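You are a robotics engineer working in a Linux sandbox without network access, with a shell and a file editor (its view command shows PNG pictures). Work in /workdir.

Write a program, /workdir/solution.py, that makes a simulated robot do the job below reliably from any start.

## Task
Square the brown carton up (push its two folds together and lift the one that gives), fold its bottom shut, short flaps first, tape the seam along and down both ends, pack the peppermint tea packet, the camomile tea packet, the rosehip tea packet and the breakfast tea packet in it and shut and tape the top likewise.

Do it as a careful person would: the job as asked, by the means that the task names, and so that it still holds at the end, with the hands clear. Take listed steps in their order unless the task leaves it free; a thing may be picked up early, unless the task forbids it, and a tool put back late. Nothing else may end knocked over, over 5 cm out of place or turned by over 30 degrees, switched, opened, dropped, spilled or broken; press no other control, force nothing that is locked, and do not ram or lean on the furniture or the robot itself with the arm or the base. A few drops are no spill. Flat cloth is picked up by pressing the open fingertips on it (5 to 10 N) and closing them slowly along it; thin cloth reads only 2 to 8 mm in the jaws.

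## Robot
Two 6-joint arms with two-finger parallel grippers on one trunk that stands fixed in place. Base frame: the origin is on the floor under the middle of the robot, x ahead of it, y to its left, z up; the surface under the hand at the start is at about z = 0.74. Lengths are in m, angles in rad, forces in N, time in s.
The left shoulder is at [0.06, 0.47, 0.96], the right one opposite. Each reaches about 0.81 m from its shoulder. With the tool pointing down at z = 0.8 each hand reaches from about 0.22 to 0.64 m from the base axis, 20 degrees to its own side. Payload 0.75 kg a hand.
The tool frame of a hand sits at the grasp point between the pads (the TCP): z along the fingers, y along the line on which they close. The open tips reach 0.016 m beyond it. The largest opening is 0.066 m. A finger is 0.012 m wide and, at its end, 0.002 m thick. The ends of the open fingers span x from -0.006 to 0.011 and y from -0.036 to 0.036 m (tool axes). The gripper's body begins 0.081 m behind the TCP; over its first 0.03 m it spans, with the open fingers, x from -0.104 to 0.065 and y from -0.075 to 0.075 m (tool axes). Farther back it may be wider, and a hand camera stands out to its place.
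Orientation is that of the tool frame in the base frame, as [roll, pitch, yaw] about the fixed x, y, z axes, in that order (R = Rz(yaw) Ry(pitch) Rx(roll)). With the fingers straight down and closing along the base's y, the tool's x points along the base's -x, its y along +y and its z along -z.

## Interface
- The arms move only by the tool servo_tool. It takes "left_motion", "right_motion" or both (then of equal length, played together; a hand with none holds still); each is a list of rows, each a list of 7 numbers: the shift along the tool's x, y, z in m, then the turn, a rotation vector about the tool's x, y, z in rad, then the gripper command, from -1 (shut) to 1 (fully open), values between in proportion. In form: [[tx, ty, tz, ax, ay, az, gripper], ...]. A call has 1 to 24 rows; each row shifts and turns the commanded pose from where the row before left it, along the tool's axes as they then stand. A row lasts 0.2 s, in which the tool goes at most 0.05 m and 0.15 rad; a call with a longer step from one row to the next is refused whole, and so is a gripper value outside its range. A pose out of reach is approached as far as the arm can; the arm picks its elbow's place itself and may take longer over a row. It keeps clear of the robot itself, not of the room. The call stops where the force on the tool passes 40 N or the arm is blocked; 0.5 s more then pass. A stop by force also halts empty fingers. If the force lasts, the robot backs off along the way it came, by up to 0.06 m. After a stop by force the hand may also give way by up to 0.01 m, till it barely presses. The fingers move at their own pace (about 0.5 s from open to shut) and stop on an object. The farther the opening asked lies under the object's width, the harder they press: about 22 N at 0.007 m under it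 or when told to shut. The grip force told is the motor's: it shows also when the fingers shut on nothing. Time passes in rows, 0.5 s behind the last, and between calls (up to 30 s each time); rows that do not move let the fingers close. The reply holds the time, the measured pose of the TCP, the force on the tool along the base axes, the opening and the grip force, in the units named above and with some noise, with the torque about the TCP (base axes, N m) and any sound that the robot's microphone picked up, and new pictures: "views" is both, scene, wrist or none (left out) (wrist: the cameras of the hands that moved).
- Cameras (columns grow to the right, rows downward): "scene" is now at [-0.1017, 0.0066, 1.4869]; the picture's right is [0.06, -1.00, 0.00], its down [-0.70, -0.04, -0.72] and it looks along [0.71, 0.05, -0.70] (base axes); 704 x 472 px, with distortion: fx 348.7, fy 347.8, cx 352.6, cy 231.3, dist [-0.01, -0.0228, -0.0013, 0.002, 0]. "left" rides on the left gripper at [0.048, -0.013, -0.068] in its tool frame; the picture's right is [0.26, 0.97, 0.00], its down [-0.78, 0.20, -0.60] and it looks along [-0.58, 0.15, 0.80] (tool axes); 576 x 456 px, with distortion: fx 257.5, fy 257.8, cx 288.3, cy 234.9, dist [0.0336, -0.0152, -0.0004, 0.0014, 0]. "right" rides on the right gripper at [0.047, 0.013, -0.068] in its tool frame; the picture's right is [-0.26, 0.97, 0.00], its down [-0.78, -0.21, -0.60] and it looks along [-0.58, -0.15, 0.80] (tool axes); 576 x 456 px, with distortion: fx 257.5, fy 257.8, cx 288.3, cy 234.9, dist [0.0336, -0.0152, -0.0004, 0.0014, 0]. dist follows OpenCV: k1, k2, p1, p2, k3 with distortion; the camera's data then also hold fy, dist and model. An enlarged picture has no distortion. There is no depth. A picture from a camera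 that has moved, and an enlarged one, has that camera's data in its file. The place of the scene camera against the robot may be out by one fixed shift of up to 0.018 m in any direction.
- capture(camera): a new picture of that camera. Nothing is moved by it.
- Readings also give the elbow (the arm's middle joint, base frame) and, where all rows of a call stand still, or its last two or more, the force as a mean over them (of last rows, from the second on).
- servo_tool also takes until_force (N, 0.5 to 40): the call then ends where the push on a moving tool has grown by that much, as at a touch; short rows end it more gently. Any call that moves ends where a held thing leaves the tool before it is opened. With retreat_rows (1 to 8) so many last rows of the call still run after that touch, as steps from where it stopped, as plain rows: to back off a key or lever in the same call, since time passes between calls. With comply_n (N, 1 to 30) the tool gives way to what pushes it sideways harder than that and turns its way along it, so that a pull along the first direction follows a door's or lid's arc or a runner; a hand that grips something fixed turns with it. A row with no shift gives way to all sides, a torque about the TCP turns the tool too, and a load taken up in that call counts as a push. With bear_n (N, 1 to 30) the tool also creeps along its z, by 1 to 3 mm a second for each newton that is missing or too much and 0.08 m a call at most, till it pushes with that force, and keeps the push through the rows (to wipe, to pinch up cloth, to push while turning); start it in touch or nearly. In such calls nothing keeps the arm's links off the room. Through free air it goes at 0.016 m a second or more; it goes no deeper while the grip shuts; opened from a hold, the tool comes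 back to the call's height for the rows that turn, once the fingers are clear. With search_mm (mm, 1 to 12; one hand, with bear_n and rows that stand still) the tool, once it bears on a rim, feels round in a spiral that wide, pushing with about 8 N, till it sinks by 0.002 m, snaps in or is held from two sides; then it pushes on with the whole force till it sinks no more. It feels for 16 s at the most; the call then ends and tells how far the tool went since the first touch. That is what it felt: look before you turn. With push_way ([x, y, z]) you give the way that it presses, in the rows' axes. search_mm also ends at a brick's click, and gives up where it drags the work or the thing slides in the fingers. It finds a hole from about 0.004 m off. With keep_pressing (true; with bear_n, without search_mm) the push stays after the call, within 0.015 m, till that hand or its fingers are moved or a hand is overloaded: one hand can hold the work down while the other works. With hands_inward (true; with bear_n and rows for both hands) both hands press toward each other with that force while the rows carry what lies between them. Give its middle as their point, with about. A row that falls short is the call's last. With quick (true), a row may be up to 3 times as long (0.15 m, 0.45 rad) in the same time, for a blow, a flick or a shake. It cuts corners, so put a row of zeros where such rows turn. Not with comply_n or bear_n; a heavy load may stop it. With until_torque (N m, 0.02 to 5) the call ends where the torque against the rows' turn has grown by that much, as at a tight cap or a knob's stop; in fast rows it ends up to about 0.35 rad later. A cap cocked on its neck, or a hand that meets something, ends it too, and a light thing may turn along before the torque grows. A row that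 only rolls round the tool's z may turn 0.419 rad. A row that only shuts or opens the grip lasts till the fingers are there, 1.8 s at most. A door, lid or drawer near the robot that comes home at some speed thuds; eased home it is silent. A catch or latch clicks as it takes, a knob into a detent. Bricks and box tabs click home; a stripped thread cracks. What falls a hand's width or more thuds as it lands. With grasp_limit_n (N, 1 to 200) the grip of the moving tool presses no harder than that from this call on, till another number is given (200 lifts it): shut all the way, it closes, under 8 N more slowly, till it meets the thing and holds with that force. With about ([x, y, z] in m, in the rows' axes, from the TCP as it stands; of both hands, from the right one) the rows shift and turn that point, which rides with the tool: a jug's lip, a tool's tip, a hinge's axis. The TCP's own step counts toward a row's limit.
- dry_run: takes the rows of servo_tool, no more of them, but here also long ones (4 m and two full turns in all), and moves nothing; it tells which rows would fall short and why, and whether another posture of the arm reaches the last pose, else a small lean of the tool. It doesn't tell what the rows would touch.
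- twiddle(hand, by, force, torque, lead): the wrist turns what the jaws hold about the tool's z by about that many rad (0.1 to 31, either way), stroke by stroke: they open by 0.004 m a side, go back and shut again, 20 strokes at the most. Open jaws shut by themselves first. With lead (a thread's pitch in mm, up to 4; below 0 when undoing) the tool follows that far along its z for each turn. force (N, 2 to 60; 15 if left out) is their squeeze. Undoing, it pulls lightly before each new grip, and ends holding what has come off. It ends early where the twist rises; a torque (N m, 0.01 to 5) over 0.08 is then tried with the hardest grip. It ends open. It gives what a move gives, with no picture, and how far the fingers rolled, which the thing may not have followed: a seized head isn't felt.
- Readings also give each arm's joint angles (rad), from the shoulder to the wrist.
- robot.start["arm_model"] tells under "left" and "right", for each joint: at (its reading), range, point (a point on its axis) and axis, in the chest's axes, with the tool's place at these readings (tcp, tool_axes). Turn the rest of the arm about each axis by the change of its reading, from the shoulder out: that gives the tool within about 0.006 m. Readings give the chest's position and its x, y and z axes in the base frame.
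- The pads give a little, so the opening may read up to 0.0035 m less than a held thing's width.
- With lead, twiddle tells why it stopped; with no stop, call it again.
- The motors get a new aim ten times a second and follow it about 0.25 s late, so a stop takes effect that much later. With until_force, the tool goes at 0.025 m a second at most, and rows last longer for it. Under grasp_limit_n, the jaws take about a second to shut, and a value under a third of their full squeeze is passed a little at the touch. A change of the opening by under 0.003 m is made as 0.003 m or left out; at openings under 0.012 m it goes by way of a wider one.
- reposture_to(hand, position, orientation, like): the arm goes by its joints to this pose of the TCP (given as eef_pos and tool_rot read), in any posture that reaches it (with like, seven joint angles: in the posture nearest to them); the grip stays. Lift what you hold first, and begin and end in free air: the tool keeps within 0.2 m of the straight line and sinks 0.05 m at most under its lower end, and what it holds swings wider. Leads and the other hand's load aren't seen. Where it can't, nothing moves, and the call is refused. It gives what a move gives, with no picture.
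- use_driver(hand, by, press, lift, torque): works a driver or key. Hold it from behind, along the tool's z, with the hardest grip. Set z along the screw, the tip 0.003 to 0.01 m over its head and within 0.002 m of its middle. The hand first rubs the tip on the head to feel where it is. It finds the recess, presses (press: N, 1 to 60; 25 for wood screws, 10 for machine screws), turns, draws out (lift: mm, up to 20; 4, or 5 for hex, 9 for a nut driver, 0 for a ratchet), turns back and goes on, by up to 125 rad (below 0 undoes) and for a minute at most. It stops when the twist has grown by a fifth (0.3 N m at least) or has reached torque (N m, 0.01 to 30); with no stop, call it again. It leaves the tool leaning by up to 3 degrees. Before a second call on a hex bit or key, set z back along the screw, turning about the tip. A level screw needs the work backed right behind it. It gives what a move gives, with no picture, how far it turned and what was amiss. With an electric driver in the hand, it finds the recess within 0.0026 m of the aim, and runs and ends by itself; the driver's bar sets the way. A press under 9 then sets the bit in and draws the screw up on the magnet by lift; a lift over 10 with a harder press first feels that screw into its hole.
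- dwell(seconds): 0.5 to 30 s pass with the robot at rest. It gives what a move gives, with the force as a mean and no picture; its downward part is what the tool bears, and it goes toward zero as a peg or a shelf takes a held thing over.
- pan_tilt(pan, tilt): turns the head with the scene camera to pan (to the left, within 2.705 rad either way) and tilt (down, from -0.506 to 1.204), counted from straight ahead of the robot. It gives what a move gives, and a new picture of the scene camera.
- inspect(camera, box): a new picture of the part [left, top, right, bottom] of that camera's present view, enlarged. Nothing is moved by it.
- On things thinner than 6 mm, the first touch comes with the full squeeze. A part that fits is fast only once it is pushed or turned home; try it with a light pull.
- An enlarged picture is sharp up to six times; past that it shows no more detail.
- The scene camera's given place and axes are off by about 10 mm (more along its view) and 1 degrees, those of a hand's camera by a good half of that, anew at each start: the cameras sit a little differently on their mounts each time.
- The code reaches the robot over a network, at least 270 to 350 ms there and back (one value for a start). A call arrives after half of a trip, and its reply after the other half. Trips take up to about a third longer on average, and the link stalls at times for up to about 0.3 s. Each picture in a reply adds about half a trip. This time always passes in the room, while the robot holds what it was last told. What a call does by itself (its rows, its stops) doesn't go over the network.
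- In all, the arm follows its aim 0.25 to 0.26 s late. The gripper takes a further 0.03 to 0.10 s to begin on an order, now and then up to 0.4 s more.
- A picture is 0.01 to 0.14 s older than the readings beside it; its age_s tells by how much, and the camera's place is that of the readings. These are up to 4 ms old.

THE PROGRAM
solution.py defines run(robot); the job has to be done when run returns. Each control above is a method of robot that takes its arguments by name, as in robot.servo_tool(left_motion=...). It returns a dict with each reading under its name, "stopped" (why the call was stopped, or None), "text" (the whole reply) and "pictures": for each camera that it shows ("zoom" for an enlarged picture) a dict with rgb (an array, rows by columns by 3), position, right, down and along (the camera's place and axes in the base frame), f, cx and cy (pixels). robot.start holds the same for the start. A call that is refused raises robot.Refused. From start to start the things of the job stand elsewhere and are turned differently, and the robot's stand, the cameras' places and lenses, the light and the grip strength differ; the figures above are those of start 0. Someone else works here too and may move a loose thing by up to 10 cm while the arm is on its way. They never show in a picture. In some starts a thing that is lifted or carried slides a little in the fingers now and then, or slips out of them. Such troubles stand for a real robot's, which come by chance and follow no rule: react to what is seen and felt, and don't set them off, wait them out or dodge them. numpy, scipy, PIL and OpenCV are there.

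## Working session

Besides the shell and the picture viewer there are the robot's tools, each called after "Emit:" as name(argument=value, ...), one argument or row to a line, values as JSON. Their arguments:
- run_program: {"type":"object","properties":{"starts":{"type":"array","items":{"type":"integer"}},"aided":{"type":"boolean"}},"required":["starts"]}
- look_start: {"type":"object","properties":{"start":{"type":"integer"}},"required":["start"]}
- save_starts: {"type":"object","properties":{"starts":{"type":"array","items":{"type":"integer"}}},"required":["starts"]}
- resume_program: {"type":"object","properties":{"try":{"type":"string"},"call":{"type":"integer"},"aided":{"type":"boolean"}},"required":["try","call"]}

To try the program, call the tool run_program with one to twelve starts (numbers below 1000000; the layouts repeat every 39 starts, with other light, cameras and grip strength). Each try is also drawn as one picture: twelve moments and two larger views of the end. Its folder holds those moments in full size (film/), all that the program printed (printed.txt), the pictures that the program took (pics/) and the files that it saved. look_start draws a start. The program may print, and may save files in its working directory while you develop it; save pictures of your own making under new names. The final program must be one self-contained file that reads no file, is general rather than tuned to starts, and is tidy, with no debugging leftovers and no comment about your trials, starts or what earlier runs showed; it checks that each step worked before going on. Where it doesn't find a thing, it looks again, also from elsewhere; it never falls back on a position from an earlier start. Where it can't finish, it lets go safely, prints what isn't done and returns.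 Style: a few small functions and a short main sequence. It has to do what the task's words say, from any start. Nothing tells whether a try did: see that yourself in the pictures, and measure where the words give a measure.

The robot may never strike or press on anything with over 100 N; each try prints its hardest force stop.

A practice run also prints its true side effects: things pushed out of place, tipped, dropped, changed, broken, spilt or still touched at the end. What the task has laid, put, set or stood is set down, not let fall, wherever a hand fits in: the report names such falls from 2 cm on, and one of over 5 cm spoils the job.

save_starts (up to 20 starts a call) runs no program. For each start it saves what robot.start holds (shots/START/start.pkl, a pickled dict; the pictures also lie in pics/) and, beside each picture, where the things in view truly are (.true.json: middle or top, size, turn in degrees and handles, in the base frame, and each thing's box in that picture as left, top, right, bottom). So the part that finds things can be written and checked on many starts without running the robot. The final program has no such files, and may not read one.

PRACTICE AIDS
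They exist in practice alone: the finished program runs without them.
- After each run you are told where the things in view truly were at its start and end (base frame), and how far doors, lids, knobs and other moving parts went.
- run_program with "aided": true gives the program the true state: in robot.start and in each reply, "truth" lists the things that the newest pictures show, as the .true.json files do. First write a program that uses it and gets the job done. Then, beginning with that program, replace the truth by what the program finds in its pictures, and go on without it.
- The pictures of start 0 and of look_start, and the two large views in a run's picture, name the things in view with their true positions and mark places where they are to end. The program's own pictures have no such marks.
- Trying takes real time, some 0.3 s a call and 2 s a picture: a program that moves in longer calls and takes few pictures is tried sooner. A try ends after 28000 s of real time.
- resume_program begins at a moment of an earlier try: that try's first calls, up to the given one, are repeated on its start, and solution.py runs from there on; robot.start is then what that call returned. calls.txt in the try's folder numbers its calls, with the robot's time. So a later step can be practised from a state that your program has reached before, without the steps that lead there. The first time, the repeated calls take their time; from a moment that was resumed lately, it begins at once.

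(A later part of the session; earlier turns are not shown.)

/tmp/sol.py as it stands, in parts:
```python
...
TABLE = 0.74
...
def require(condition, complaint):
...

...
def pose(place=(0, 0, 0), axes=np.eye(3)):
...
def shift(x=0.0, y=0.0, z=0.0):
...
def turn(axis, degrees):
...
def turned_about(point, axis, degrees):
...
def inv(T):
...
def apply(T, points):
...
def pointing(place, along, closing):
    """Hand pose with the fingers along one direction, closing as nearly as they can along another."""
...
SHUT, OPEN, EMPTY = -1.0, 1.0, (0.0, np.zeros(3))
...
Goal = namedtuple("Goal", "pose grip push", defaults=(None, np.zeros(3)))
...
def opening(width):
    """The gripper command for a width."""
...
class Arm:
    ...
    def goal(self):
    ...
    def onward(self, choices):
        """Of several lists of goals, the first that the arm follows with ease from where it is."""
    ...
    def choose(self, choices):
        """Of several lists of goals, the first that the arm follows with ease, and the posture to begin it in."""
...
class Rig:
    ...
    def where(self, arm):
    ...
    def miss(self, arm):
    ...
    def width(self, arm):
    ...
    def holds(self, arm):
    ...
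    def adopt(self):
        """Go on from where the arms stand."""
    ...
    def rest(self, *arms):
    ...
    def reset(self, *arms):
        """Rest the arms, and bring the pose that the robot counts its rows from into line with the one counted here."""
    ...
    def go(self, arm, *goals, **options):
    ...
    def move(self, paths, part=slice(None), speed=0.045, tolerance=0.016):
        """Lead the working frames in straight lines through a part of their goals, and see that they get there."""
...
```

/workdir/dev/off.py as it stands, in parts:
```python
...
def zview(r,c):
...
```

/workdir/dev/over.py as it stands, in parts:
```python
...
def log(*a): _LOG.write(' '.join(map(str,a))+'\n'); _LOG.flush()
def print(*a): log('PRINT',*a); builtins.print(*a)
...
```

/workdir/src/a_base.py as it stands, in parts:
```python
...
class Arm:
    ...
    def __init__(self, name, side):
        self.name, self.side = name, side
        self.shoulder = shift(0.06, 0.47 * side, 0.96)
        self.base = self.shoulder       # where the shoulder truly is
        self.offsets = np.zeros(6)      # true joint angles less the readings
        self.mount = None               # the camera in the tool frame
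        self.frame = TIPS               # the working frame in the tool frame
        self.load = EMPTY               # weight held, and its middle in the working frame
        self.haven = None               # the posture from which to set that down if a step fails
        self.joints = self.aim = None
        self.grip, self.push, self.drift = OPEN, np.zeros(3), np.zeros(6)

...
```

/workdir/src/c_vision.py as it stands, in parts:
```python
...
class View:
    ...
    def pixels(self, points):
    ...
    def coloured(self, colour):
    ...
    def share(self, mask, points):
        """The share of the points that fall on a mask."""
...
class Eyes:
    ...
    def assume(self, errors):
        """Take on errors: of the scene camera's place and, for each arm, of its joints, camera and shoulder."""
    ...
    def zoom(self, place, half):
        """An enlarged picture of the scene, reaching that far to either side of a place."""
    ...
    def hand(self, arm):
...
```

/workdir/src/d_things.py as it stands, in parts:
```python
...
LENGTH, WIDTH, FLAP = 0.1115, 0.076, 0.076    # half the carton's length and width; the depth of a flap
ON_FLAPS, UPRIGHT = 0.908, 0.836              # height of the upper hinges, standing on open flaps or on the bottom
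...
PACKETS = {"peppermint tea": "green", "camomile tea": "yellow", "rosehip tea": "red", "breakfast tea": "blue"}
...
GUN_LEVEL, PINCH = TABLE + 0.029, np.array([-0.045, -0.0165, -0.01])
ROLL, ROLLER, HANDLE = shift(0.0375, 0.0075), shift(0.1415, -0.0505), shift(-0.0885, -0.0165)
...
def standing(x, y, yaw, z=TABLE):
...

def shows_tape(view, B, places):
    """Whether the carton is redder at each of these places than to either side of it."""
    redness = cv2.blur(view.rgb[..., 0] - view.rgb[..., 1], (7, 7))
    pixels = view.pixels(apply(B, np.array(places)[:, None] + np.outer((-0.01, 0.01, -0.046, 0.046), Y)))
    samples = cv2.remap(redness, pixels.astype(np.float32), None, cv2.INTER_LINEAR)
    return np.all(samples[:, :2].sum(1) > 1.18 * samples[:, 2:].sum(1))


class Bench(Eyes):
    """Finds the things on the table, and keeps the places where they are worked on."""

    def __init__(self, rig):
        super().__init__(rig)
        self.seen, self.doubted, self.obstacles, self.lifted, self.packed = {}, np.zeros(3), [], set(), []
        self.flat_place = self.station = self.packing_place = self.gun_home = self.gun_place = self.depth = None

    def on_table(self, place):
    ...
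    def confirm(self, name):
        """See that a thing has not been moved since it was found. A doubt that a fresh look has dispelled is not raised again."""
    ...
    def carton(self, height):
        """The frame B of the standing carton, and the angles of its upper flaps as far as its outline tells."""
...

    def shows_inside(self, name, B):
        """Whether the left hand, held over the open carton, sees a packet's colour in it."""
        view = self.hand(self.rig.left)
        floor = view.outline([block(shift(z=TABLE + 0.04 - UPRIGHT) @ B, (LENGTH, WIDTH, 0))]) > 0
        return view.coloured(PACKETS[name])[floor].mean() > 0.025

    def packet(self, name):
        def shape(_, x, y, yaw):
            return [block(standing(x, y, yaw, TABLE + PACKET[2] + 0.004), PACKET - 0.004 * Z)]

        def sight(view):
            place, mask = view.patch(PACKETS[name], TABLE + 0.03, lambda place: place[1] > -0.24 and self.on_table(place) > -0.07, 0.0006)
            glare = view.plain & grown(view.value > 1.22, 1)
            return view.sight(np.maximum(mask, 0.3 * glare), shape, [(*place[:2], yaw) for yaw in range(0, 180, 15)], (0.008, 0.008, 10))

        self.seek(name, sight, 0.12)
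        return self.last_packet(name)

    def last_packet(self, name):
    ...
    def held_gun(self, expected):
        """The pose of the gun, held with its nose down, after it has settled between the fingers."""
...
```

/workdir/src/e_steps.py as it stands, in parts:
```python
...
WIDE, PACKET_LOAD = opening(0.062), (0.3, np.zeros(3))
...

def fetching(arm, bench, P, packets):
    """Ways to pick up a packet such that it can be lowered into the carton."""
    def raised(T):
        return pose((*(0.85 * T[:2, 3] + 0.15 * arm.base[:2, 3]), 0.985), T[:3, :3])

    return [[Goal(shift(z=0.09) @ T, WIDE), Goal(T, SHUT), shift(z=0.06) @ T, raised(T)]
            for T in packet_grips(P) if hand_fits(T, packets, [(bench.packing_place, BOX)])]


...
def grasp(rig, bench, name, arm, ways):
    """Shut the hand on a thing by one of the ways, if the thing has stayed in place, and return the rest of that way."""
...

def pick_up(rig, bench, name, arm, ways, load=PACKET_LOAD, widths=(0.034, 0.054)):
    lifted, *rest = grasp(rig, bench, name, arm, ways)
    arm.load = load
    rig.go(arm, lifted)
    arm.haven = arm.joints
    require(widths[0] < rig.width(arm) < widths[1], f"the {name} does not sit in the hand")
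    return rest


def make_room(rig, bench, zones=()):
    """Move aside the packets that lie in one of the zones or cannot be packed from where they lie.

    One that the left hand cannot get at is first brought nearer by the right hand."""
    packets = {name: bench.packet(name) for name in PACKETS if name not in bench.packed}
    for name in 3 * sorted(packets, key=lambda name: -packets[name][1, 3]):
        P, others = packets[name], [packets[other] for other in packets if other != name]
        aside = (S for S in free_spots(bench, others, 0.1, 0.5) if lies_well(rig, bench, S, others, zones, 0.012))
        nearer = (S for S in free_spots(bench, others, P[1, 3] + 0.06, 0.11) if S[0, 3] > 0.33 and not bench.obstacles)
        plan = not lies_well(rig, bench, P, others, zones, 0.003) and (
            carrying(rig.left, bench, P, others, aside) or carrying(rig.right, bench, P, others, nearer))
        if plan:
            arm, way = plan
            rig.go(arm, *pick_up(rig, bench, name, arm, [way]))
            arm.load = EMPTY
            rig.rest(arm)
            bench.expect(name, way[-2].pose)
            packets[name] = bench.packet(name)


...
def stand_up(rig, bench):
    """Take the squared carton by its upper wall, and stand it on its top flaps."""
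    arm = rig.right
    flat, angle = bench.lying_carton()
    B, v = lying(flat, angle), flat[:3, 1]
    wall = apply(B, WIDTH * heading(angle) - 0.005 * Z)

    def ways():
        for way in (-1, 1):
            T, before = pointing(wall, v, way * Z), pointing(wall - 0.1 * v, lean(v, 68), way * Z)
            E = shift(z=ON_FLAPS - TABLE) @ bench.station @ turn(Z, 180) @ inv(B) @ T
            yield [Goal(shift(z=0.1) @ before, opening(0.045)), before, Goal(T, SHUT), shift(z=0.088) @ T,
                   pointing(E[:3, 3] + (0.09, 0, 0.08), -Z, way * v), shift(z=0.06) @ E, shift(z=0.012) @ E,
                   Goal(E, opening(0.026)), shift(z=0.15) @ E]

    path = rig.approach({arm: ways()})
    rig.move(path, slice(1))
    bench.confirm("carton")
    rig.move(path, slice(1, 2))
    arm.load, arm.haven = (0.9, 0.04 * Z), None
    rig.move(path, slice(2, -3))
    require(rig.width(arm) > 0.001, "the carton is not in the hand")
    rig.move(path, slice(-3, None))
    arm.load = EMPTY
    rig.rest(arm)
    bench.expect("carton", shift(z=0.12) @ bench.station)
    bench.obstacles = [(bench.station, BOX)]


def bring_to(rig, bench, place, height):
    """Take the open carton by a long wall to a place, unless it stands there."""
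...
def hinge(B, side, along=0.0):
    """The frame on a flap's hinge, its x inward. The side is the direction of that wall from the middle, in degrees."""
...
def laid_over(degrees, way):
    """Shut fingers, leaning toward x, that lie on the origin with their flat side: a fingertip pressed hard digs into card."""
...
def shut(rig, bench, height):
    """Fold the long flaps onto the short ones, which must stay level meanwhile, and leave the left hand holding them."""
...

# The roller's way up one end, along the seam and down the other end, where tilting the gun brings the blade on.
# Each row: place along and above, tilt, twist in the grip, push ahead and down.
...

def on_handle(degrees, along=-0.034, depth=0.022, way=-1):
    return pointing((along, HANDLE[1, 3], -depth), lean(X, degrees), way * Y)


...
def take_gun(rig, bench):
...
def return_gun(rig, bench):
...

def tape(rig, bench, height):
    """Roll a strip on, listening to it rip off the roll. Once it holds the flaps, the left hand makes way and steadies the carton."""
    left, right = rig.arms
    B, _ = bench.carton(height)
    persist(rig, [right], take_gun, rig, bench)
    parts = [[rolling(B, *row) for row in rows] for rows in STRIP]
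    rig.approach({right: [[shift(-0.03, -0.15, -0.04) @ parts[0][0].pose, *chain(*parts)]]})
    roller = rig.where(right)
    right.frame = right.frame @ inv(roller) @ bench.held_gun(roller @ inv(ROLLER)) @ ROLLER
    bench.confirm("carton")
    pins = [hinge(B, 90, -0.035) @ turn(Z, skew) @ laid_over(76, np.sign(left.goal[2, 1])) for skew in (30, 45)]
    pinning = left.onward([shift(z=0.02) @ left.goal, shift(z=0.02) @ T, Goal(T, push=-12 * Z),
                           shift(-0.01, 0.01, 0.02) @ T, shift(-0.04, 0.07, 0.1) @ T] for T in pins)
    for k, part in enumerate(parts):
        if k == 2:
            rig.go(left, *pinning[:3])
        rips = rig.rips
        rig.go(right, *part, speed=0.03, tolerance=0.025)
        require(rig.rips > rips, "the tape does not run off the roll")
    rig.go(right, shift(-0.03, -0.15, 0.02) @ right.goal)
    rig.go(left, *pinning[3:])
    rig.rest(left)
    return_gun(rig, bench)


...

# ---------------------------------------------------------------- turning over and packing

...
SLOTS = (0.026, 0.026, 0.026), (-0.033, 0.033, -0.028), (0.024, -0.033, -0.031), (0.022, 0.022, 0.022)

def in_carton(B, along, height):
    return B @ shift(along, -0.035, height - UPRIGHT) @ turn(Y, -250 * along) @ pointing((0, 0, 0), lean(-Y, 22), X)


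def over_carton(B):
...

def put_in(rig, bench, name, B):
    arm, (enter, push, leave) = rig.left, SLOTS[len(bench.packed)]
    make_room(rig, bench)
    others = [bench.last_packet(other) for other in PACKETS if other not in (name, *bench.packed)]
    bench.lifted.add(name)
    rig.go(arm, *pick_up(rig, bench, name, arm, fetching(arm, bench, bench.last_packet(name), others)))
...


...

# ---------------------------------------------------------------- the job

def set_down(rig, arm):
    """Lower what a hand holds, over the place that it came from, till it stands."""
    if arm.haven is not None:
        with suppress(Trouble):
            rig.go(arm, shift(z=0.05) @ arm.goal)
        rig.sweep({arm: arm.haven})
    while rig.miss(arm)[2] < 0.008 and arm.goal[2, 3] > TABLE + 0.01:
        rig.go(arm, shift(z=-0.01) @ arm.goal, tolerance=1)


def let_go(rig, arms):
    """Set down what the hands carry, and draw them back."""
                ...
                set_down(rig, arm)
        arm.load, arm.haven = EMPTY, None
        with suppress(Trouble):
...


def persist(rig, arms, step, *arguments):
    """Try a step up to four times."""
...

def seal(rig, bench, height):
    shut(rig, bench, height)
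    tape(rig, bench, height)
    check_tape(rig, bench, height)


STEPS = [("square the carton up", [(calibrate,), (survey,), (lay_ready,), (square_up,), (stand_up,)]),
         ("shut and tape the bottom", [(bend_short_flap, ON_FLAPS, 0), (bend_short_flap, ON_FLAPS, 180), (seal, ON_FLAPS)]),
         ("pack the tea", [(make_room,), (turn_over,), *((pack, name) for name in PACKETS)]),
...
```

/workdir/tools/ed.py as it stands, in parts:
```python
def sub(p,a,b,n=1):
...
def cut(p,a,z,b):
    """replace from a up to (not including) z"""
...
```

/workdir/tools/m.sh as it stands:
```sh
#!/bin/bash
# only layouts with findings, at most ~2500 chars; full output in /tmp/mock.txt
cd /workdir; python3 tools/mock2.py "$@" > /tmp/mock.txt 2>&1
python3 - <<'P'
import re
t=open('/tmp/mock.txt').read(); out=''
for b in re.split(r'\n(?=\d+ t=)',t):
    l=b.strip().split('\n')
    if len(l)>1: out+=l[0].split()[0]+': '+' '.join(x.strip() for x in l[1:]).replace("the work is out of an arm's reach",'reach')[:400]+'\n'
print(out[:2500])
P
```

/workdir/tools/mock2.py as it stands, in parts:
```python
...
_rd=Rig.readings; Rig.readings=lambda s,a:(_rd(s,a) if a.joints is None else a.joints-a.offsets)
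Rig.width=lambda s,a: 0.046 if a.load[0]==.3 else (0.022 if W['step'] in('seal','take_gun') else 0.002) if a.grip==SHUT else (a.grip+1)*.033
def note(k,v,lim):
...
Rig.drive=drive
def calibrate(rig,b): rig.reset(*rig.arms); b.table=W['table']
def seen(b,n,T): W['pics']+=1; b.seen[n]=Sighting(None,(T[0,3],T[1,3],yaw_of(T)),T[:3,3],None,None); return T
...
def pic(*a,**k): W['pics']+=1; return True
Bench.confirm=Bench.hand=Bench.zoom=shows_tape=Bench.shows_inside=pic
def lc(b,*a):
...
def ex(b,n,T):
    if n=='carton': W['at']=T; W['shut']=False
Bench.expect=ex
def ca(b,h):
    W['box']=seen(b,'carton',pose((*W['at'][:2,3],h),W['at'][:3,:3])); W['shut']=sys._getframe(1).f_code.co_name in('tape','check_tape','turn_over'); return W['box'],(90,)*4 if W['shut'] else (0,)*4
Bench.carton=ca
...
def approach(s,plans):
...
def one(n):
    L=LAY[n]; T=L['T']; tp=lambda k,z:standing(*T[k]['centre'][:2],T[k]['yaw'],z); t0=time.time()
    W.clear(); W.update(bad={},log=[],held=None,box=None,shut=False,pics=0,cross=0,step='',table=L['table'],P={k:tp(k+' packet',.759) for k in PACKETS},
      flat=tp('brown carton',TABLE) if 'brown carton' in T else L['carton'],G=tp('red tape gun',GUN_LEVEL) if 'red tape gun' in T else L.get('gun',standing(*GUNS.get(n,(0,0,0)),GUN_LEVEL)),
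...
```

View /tmp/g1.png

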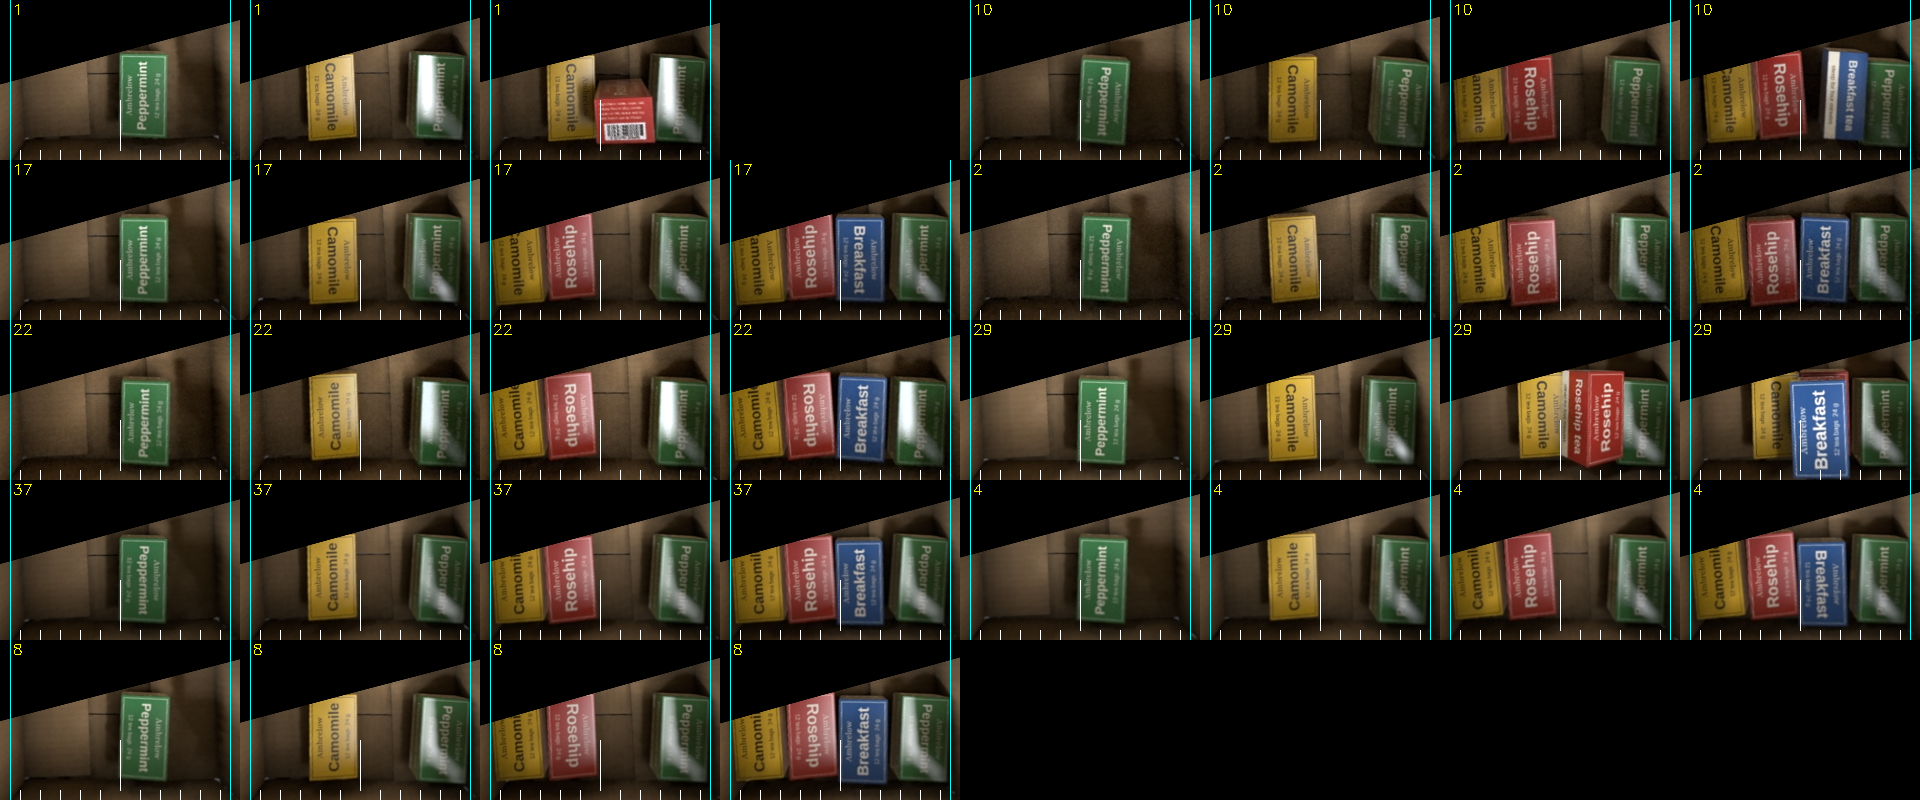

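```bash
cd /workdir
cat > /tmp/g2.py <<'E'
exec(open('/workdir/dev/off.py').read())
P=[(a,0,.006) for a in np.linspace(-.102,.102,12)]+[(-LENGTH,0,-d) for d in (.012,.028,.044)]
def q(v,B):
    px=v.pixels(apply(B,np.array(P)[:,None]+np.outer((-0.01,0.01,-0.046,0.046),Y))); s=np.log(cv2.remap(cv2.blur(v.rgb,(7,7)),px.astype(np.float32),None,1)+.02)
    d=s[:,:2].mean(1)-s[:,2:].mean(1); return np.linalg.norm(d,axis=1),np.ptp(d,axis=1)
f=lambda a:' '.join(f'{x*100:2.0f}' for x in a)
for r in sorted(glob.glob('runs/070_*')):
    last=None; n=0
    for l in open(r+'/log.txt'):
        if l.startswith('==='): h=ON_FLAPS if '0.908' in l else UPRIGHT; fresh=True; n=0
        if m:=re.match(r'\[(\d+)\] see carton +(-?\d+),(-?\d+),(-?\d+)',l): last=int(m[1]),standing(int(m[2])/1e3,int(m[3])/1e3,int(m[4]),h)
        try:
            if 'see gun' in l and fresh and last: fresh=False; a,b=q(zview(r,last[0]),last[1]); neg=f(a[4:])+' / '+f(b[-3:])
            if l.startswith('tape diffs') and not n: n=1; a,b=q(zview(r,last[0]+1),last[1]); print(r[14:].ljust(2),'bare',neg,'| taped',f(a),'/',f(b[-3:]),l[14:-1])
        except AssertionError: pass
E
python3 /tmp/g2.py; grep -B4 -A3 'PRINT turn over' runs/070_start37/log.txt | cut -c1-330
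```

```text
1  bare  0  2  1  4  3  2  2  3 60  2  2 / 29  0  0 | taped 23 15 13 18 23 31 36 39 45 48 50 56 75 67 63 / 72 65 65  1.7 1.7 1.7
10 bare  1  3  3  6  5  3  0  1 55  2  0 / 27  1  0 | taped 13 12 14 18 22 28 31 36 41 44 45 50 74 66 59 / 68 65 62  1.8 1.8 1.9
10 bare  2  3  3  1  1  2  4  2 71  8 43 / 26  1 51 | taped 14 15 14 16 19 25 29 35 39 43 45 49 72 63 54 / 75 70 62  1.9 1.9 2.0
12 bare  0  3  2  4  4  2  0  3 43  3  3 / 19  0  0 | taped 12  5  4 10 17 24 28 33 39 43 45 49 74 69 65 / 71 67 66  1.8 1.8 1.8
17 bare  1  2  2  2  2  1  1  4 47  9  3 / 28  3  1 | taped 23 16 13 14 19 26 31 35 41 45 45 50 56 13  4 / 47  5  1  1.6 1.0 1.0
17 bare  5  6  3  3  3  4  4  1 60  9 33 / 26  4 41 | taped 34 30 22 14 14 17 25 30 35 39 42 49  0  1 39 /  1  1 48  1.0 1.0 1.8
2  bare  0  1  1  6  5  1  2  5 62  3  2 / 27  0  1 | taped 30 21 14 13 17 22 27 33 41 43 45 44 60 49 44 / 56 50 46  1.7 1.7 1.7
2  bare  3  2  2  5  3  5  4  4 77 10 38 / 27  5 46 | taped 34 29 18 14 17 21 28 34 40 43 46 52 63 56 51 / 67 62 58  1.8 1.8 1.8
22 bare  1  1  2  4  4  1  1 34 49  9  4 / 26  5  2 | taped 25 17 12 15 20 28 34 39 43 48 49 66 34 49 43 / 35 47 46  1.6 1.6 1.7
22 bare  5  4  4  2  1  3  3  2 42  3 39 / 12  0 48 | taped 45 25 16 14 18 24 32 37 43 46 49 55 69  5 48 / 73  1 58  1.7 1.0 1.9
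29 bare  0  2  6  7  5  4  1  3 77  1  0 / 26  1  1 | taped 47 34 20 15 14 18 24 31 39 44 45 49 60  3  3 / 59  1  0  1.7 1.0 1.0
29 bare  5  3  0  1  2  3  4  3 84  5 43 / 26  6 52 | taped 70 46 32 21 15 15 20 27 33 39 44 49 59 52 45 / 63 60 55  1.7 1.8 1.8
3  bare  2  3  5  8  6  2  2  2 70  3  1 / 26  0  0 | taped 46 42 37 29 23 14 13 17 24 31 36 43 59 51 46 / 54 52 50  1.7 1.7 1.8
37 bare  1  1  0  3  3  1  1  3 54  0  2 / 21  0  0 | taped 42 33 23 16 13 17 22 27 35 39 41 45 50 46 39 / 49 46 42  1.8 1.7 1.7
4  bare  1  2  1  5  4  1  2  3 65  1  1 / 26  0  0 | taped 31 23 14 13 16 22 27 33 39 43 44 47 53 50 41 / 49 47 45  1.6 1.6 1.7
4  bare  4  4  3  2  3  5  5  3 64 36 34 / 28 12 44 | taped 41 34 25 16 14 17 23 29 34 40 42 49 49  5 35 / 54  0 45  1.7 1.0 1.9
8  bare  1  1  0  4  3  1  3  3 60  1  0 / 28  0  0 | taped 26 19 14 13 17 22 26 31 36 39 42 44 45 42 38 / 42 41 40  1.6 1.6 1.7
8  bare  4  4  3  1  1  1  1  1 56 19 41 / 29  8 48 | taped 38 32 22 14 14 17 22 28 32 38 41 45 51 42 38 / 54 50 47  1.9 1.9 1.9
   [260] >> ["left hand out of reach, approached as far as the arm can: row 5 (row 5: the arm can't take that pose from this posture; short by 0.034 m and 0.122 rad)"]
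[260] L1300 SWEEP left cross=True dq=[-0.42  -1.029  0.567  1.178  1.568 -1.011] to [ 0.566  1.026  0.686 -1.749 -1.62   1.415]
[260] L1300 SWEEP right cross=True dq=[-0.506 -0.312 -0.403  0.088  1.076 -0.059] to [ 0.819 -0.266  2.793 -0.152 -0.788  0.088]
TROUBLE at [1523, 1300, 325, 1468, 306, 283, 1442, 249]
PRINT turn over: a move was stopped: out of reach
[261] L1375 r:410,-359,1063 e=0,3,1 w=60 F=1,-0,5 | box 423,-52,864,144.0,t90 bb90 bw92 fb90 lb90 lw88 rb90 rw88
[262] L1376 r:315,-389,1139 e=-4,-0,1 w=60 F=0,-2,-4 
[263] L1375 l:593,377,1438 e=-3,-2,8 w=0 F=-2,2,-3 
```

```bash
cd /workdir && cp -r src /tmp/src_070 && cat tools/ed.py && cat > /tmp/e1.py <<'E'
exec(open('tools/ed.py').read())
cut('d','def shows_tape(','class Bench(','''def shows_tape(view, B, places, contrast):
    """Whether the carton's colour at each of these places differs from that to either side, or is lost in glare."""
    pixels = view.pixels(apply(B, np.array(places)[:, None] + np.outer((-0.01, 0.01, -0.046, 0.046), Y)))
    colours = cv2.remap(cv2.blur(view.rgb, (7, 7)), pixels.astype(np.float32), None, cv2.INTER_LINEAR) + 0.02
    strip, sides = colours[:, :2].mean(1), colours[:, 2:].mean(1)
    return np.all((np.linalg.norm(np.log(strip / sides), axis=1) > contrast) | (strip[:, 0] > view.rgb[..., 0].max()))


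def packed_along(view, B, *names):
    """The places along the open carton where these packets show in it."""
    mask = sum(view.coloured(PACKETS[name]) for name in names)
    line = np.array([(0, y, TABLE + 0.044 - UPRIGHT) for y in np.linspace(-0.06, 0.02, 20)])
    return [x for x in np.arange(-0.1, 0.1, 0.002) if view.share(mask, apply(B, line + x * X)) > 0.25]


''')
cut('d','    def shows_inside(','    def packet(','')
sub('d','self.seen, self.doubted, self.obstacles, self.lifted, self.packed = {}, np.zeros(3), [], set(), []','self.seen, self.doubted, self.obstacles, self.packed = {}, np.zeros(3), [], []')
sub('a','self.haven = None               # the posture from which to set that down if a step fails','self.ways_back = []             # by which to put that back if a step fails')
cut('e','def pick_up(','def make_room(','''def pick_up(rig, bench, name, arm, ways, load=PACKET_LOAD, widths=(0.034, 0.054)):
    """Lift a thing, and note a way back that lays it flat again even if it has come to hang from the fingers."""
    lifted, *rest = grasp(rig, bench, name, arm, ways)
    place = arm.goal[:3, 3]
    lever = (bench.seen[name].middle - place) * (1, 1, 0)
    arc = [pose(place + out * lever + up * Z, lifted.pose[:3, :3]) for out, up in ((2.5, 0.12), (2.5, 0.05), (1.3, 0.042), (0.4, 0.02))]
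    arm.load, arm.ways_back = load, [arc, [lifted, lifted]]
    rig.go(arm, lifted)
    require(widths[0] < rig.width(arm) < widths[1], f"the {name} does not sit in the hand")
    return rest


''')
cut('e',"# The roller's way up one end",'def on_handle(','''# The roller's way up one end, along the seam and round to the other end, where tilting the gun at last brings the blade on.
# Each row: place along and above, tilt, twist in the grip, push ahead and down.
FIRST_END = ((-0.14, 0, -8), (-0.137, -0.06, -8), (-0.1245, -0.06, -6), (-0.1245, -0.06, -4, 5, 4.5, 0),
             (-0.1245, -0.045, -4, 5, 4.5, -1), (-0.1245, -0.009, -4, 5, 4.5, -1), (-0.13, -0.005, -3, 2), (-0.13, 0.028, 0, 1))
ONTO_SEAM = (-0.094, 0.028, 5), (-0.094, 0.012, 5, 0, 0, 6), (-0.03, 0.012, 10, 0, 1.5, 7)
ALONG_SEAM = (0.101, 0.012, 25, 0, 1.5, 7), (0.101, 0.024, 30), (0.145, 0.026, 60), (0.145, -0.025, 60)
CUT = (0.1245, -0.055, 33, -4, -2, 0), (0.15, -0.03, 35), (0.15, 0.04, 20), (0, 0.07, 0)


def on_last_end(above, force):
    return 0.1245, above, 60, -1.3 * force, -force, force / 2


def rolling(B, along, above, tilt, twist=0, ahead=0, down=0):
    swerve = 0.007 * (along > LENGTH)   # leaning on the last end, the gun gives way sideways by so much
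    seam = B @ shift(0, swerve, 0.006) @ turn(Z, 180)
    T = seam @ pose((along, 0, above), np.c_[-Z, -X, Y]) @ turn(Z, tilt) @ turned_about(apply(inv(ROLLER), PINCH), Z, -twist)
    return Goal(T, push=ahead * seam[:3, 0] - down * Z)


def roll(rig, B, *rows):
    """Lead the roller on, and tell whether tape was heard to rip off the roll."""
    rips = rig.rips
    rig.go(rig.right, *(rolling(B, *row) for row in rows), speed=0.03, tolerance=0.025)
    return rig.rips > rips


''')
cut('e','def tape(','# ---------------------------------------------------------------- turning over','''def begin_strip(rig, bench, height, holding):
    """While the left hand holds the flaps, tape the far end and enough of the seam to keep them shut."""
    arm = rig.right
    rig.go(rig.left, holding)
    B, _ = bench.carton(height)
    take_gun(rig, bench)
    way = [rolling(B, *row) for row in (*FIRST_END, *ONTO_SEAM, *ALONG_SEAM, on_last_end(-0.06, 6), *CUT)]
    rig.approach({arm: [[shift(-0.03, -0.15, 0.02) @ way[0].pose, *way]]})
    roller = rig.where(arm)
    arm.frame = arm.frame @ inv(roller) @ bench.held_gun(roller @ inv(ROLLER)) @ ROLLER
    bench.confirm("carton")
    require(roll(rig, B, *FIRST_END) and roll(rig, B, *ONTO_SEAM), "the tape does not run off the roll")
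    return B


def tape(rig, bench, height):
    """Roll a strip on. Once it holds the flaps, the left hand makes way and steadies the carton."""
    left, right = rig.arms
    B = persist(rig, [right], begin_strip, rig, bench, height, Goal(left.goal, push=left.push))
    pins = [hinge(B, 90, -0.035) @ turn(Z, skew) @ laid_over(76, np.sign(left.goal[2, 1])) for skew in (30, 45)]
    pinning = left.onward([shift(z=0.02) @ left.goal, shift(z=0.02) @ T, Goal(T, push=-12 * Z),
                           shift(-0.01, 0.01, 0.02) @ T, shift(-0.04, 0.07, 0.1) @ T] for T in pins)
    rig.go(left, *pinning[:3])
    roll(rig, B, *ALONG_SEAM)
    force = 1 + next((force for force in (2, 3, 4) if roll(rig, B, on_last_end(-0.025, force))), 4.5)
    roll(rig, B, on_last_end(-0.03, force), on_last_end(-0.06, force), *CUT)
    rig.go(right, shift(-0.03, -0.15, 0.02) @ right.goal)
    rig.go(left, *pinning[3:])
    rig.rest(left)
    return_gun(rig, bench)


def is_taped(rig, bench, height):
    """Look at the seam and the near end with the head, and at the far end with the right hand."""
    B, _ = bench.carton(height)
    near, far = ([(end * LENGTH, 0, -down) for down in (0.012, 0.028, 0.044)] for end in (-1, 1))
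    seam, view = [(along, 0, 0.006) for along in np.linspace(-0.102, 0.102, 12)], bench.zoom(B[:3, 3], 0.23)
    if not (shows_tape(view, B, seam, 0.085) and shows_tape(view, B, near, 0.22)):
        return False
    rig.approach({rig.right: [[Goal(B @ pointing(far[1], (-0.6, across, -0.55), -X) @ shift(z=-0.13), OPEN)] for across in (0.6, 0.9)]})
    view = bench.hand(rig.right)
    rig.rest(rig.right)
    return shows_tape(view, B, far, 0.22)


''')
cut('e','SLOTS = ','def in_carton(','''SLOTS = (0.026, 0.026, 0.026), (-0.033, 0.038, -0.036), (0.022, -0.039, -0.036), (0.022, 0.022, 0.022)


''')
cut('e','def put_in(','# ---------------------------------------------------------------- the job','''def put_in(rig, bench, name, B, taken):
    """Lower a packet into the carton, as far from the taken places as its slot allows, and push the earlier ones aside with it."""
    arm, (enter, push, leave) = rig.left, SLOTS[len(bench.packed)]
    enter = max(enter + 0.003 * np.array(sorted(range(-4, 5), key=abs)), key=lambda x: np.abs(x - np.array(taken)).min(initial=0.034))
    make_room(rig, bench)
    others = [bench.last_packet(other) for other in PACKETS if other not in (name, *bench.packed)]
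    rig.go(arm, *pick_up(rig, bench, name, arm, fetching(arm, bench, bench.last_packet(name), others)))
    path = rig.approach({arm: [[in_carton(B, enter, height) for height in (0.99, 0.85, 0.803)]]})
    require(rig.holds(arm), f"the {name} has slipped out")
    bench.confirm("carton")
    rig.move(path, slice(1), tolerance=0.012)
    rig.move(path, slice(1, None), tolerance=0.014)
    level = rig.where(arm)[2, 3] + 0.002
    rig.go(arm, *(in_carton(B, along, level) for along in (push, leave)), Goal(in_carton(B, leave, level - 0.012), opening(0.057)))
    arm.load = EMPTY
    rig.go(arm, in_carton(B, leave, 0.85), in_carton(B, leave, 0.93), over_carton(B))


def pack(rig, bench, name):
    """Put a packet into the carton, unless it shows there already."""
    arm, B = rig.left, bring_to(rig, bench, bench.packing_place, UPRIGHT)
    rig.approach({arm: [[Goal(over_carton(B), WIDE)]]})
    view = bench.hand(arm)
    if len(packed_along(view, B, name)) < 6:
        rig.rest(arm)
        put_in(rig, bench, name, B, packed_along(view, B, *PACKETS))
        require(len(packed_along(bench.hand(arm), B, name)) >= 6, f"the {name} does not show in the carton")
    rig.rest(arm)
    bench.packed.append(name)


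''')
cut('e','def set_down(','def let_go(','''def set_down(rig, arm):
    """Lower what a hand holds, over the place that it came from, till it stands."""
    if arm.ways_back:
        with suppress(Trouble):
            rig.go(arm, *arm.onward([shift(z=up) @ arm.goal] for up in (0.18, 0.1, 0.05, 0)), tolerance=1)
            rig.move(rig.approach({arm: arm.ways_back}), tolerance=1)
    while rig.miss(arm)[2] < 0.008 and arm.goal[2, 3] > TABLE + 0.01:
        rig.go(arm, shift(z=-0.01) @ arm.goal, tolerance=1)


''')
sub('e','arm.load, arm.haven = EMPTY, None','arm.load, arm.ways_back = EMPTY, []')
sub('e','arm.load, arm.haven = (0.9, 0.04 * Z), None','arm.load, arm.ways_back = (0.9, 0.04 * Z), []')
cut('e','def seal(','STEPS = [','''def seal(rig, bench, height):
    if not is_taped(rig, bench, height):
        shut(rig, bench, height)
        tape(rig, bench, height)
        require(is_taped(rig, bench, height), "the tape does not cover the seam and both ends")


''')
E
python3 /tmp/e1.py && grep -n 'haven\|lifted\b.*bench\|shows_inside\|STRIP\|check_tape' src/*.py
```

```text
def sub(p,a,b,n=1):
    p={'a':'src/a_base.py','b':'src/b_rig.py','c':'src/c_vision.py','d':'src/d_things.py','e':'src/e_steps.py'}.get(p,p)
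    s=open(p).read(); assert s.count(a)>=1,(p,a); assert n!=1 or s.count(a)==1,('many',p,a); open(p,'w').write(s.replace(a,b))
def cut(p,a,z,b):
    """replace from a up to (not including) z"""
    p={'a':'src/a_base.py','b':'src/b_rig.py','c':'src/c_vision.py','d':'src/d_things.py','e':'src/e_steps.py'}.get(p,p)
    s=open(p).read(); i=s.index(a); j=s.index(z,i+1) if z else len(s); open(p,'w').write(s[:i]+b+s[j:])
src/e_steps.py:93:    lifted, *rest = grasp(rig, bench, name, arm, ways)
```

```bash
cd /workdir && cat > /tmp/e2.py <<'E'
exec(open('tools/ed.py').read())
sub('e','for along in (push, leave))','for along in (enter, push, leave))')
cut('e','def fetching(','    return [[Goal(shift(z=0.09)','''def raised(arm, T):
    """A pose high enough to pass over the open carton, drawn in toward the shoulder."""
    return pose((*(0.85 * T[:2, 3] + 0.15 * arm.base[:2, 3]), 0.985), T[:3, :3])


def fetching(arm, bench, P, packets):
    """Ways to pick up a packet such that it can be lowered into the carton."""
''')
sub('e','shift(z=0.06) @ T, raised(T)]','shift(z=0.06) @ T, raised(arm, T)]')
sub('e','((2.5, 0.12), (2.5, 0.05), (1.3, 0.042), (0.4, 0.02))','((2.5, 0.1), (2.5, 0.05), (1.3, 0.042), (0.4, 0.02))')
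sub('e','load, [arc, [lifted, lifted]]','load, [[raised(arm, lifted.pose), *way] for way in (arc, [lifted])]')
sub('tools/mock2.py',"Bench.confirm=Bench.hand=Bench.zoom=shows_tape=Bench.shows_inside=pic","""Bench.confirm=Bench.hand=Bench.zoom=pic
shows_tape=lambda *a:W.get('taped')
def packed_along(v,B,*n): return [1]*9*(n[0] not in W['P'])
_pu=pick_up
def pick_up(rig,b,name,arm,*a):
    r=_pu(rig,b,name,arm,*a); c=arm.choose(arm.ways_back)
    if not c: W['log'].append('\\n   NOBACK '+name[:4]+W['step'])
    elif len(c[0])==2: W['log'].append('noarc'+name[:3])
    if 'gun' in name: W['taped']=True
    return r
JIT=int(os.environ.get('JIT',0))
def jit(T,d=.007,a=3): return T@standing(*W['rng'].uniform(-1,1,3)*(d,d,a),0) if JIT else T""")
sub('tools/mock2.py',"if n=='carton': W['at']=T; W['shut']=False","if n=='carton': W['at']=jit(T,.01,5); W['shut']=W['taped']=False")
sub('tools/mock2.py',"in('tape','check_tape','turn_over')","in('begin_strip','turn_over') or W.get('taped')")
sub('tools/mock2.py',"('seal','take_gun')","('seal','take_gun','begin_strip')",0)
sub('tools/mock2.py',"rig.reset(*rig.arms); b.table=W['table']","""
    W['rng']=g=np.random.default_rng(JIT*100+W['n'])
    if JIT: b.assume(g.uniform(-1,1,42)*np.r_[np.zeros(6),np.tile(np.r_[.035,.006,.006,np.repeat([.085,0,0,.007,.008],3)],2)])
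    rig.reset(*rig.arms); b.table=W['table']""")
sub('tools/mock2.py',"W.update(bad={},","W.update(n=n,bad={},")
E
python3 /tmp/e2.py && time tools/m.sh; grep -o 'noarc...' /tmp/mock.txt | sort | uniq -c
```

```text
6: NOBACK tapebegin_strip xlturn xrturn xlturn xrturn noarcbre NOBACK tapebegin_strip
7: NOBACK tapebegin_strip xlturn xrturn xlturn xrturn NOBACK tapebegin_strip

     17 noarcbre
      1 noarccam
      3 noarcpep
     14 noarcros
     34 noarctap
real	2m20.838s
user	4m37.091s
sys	0m0.167s
```

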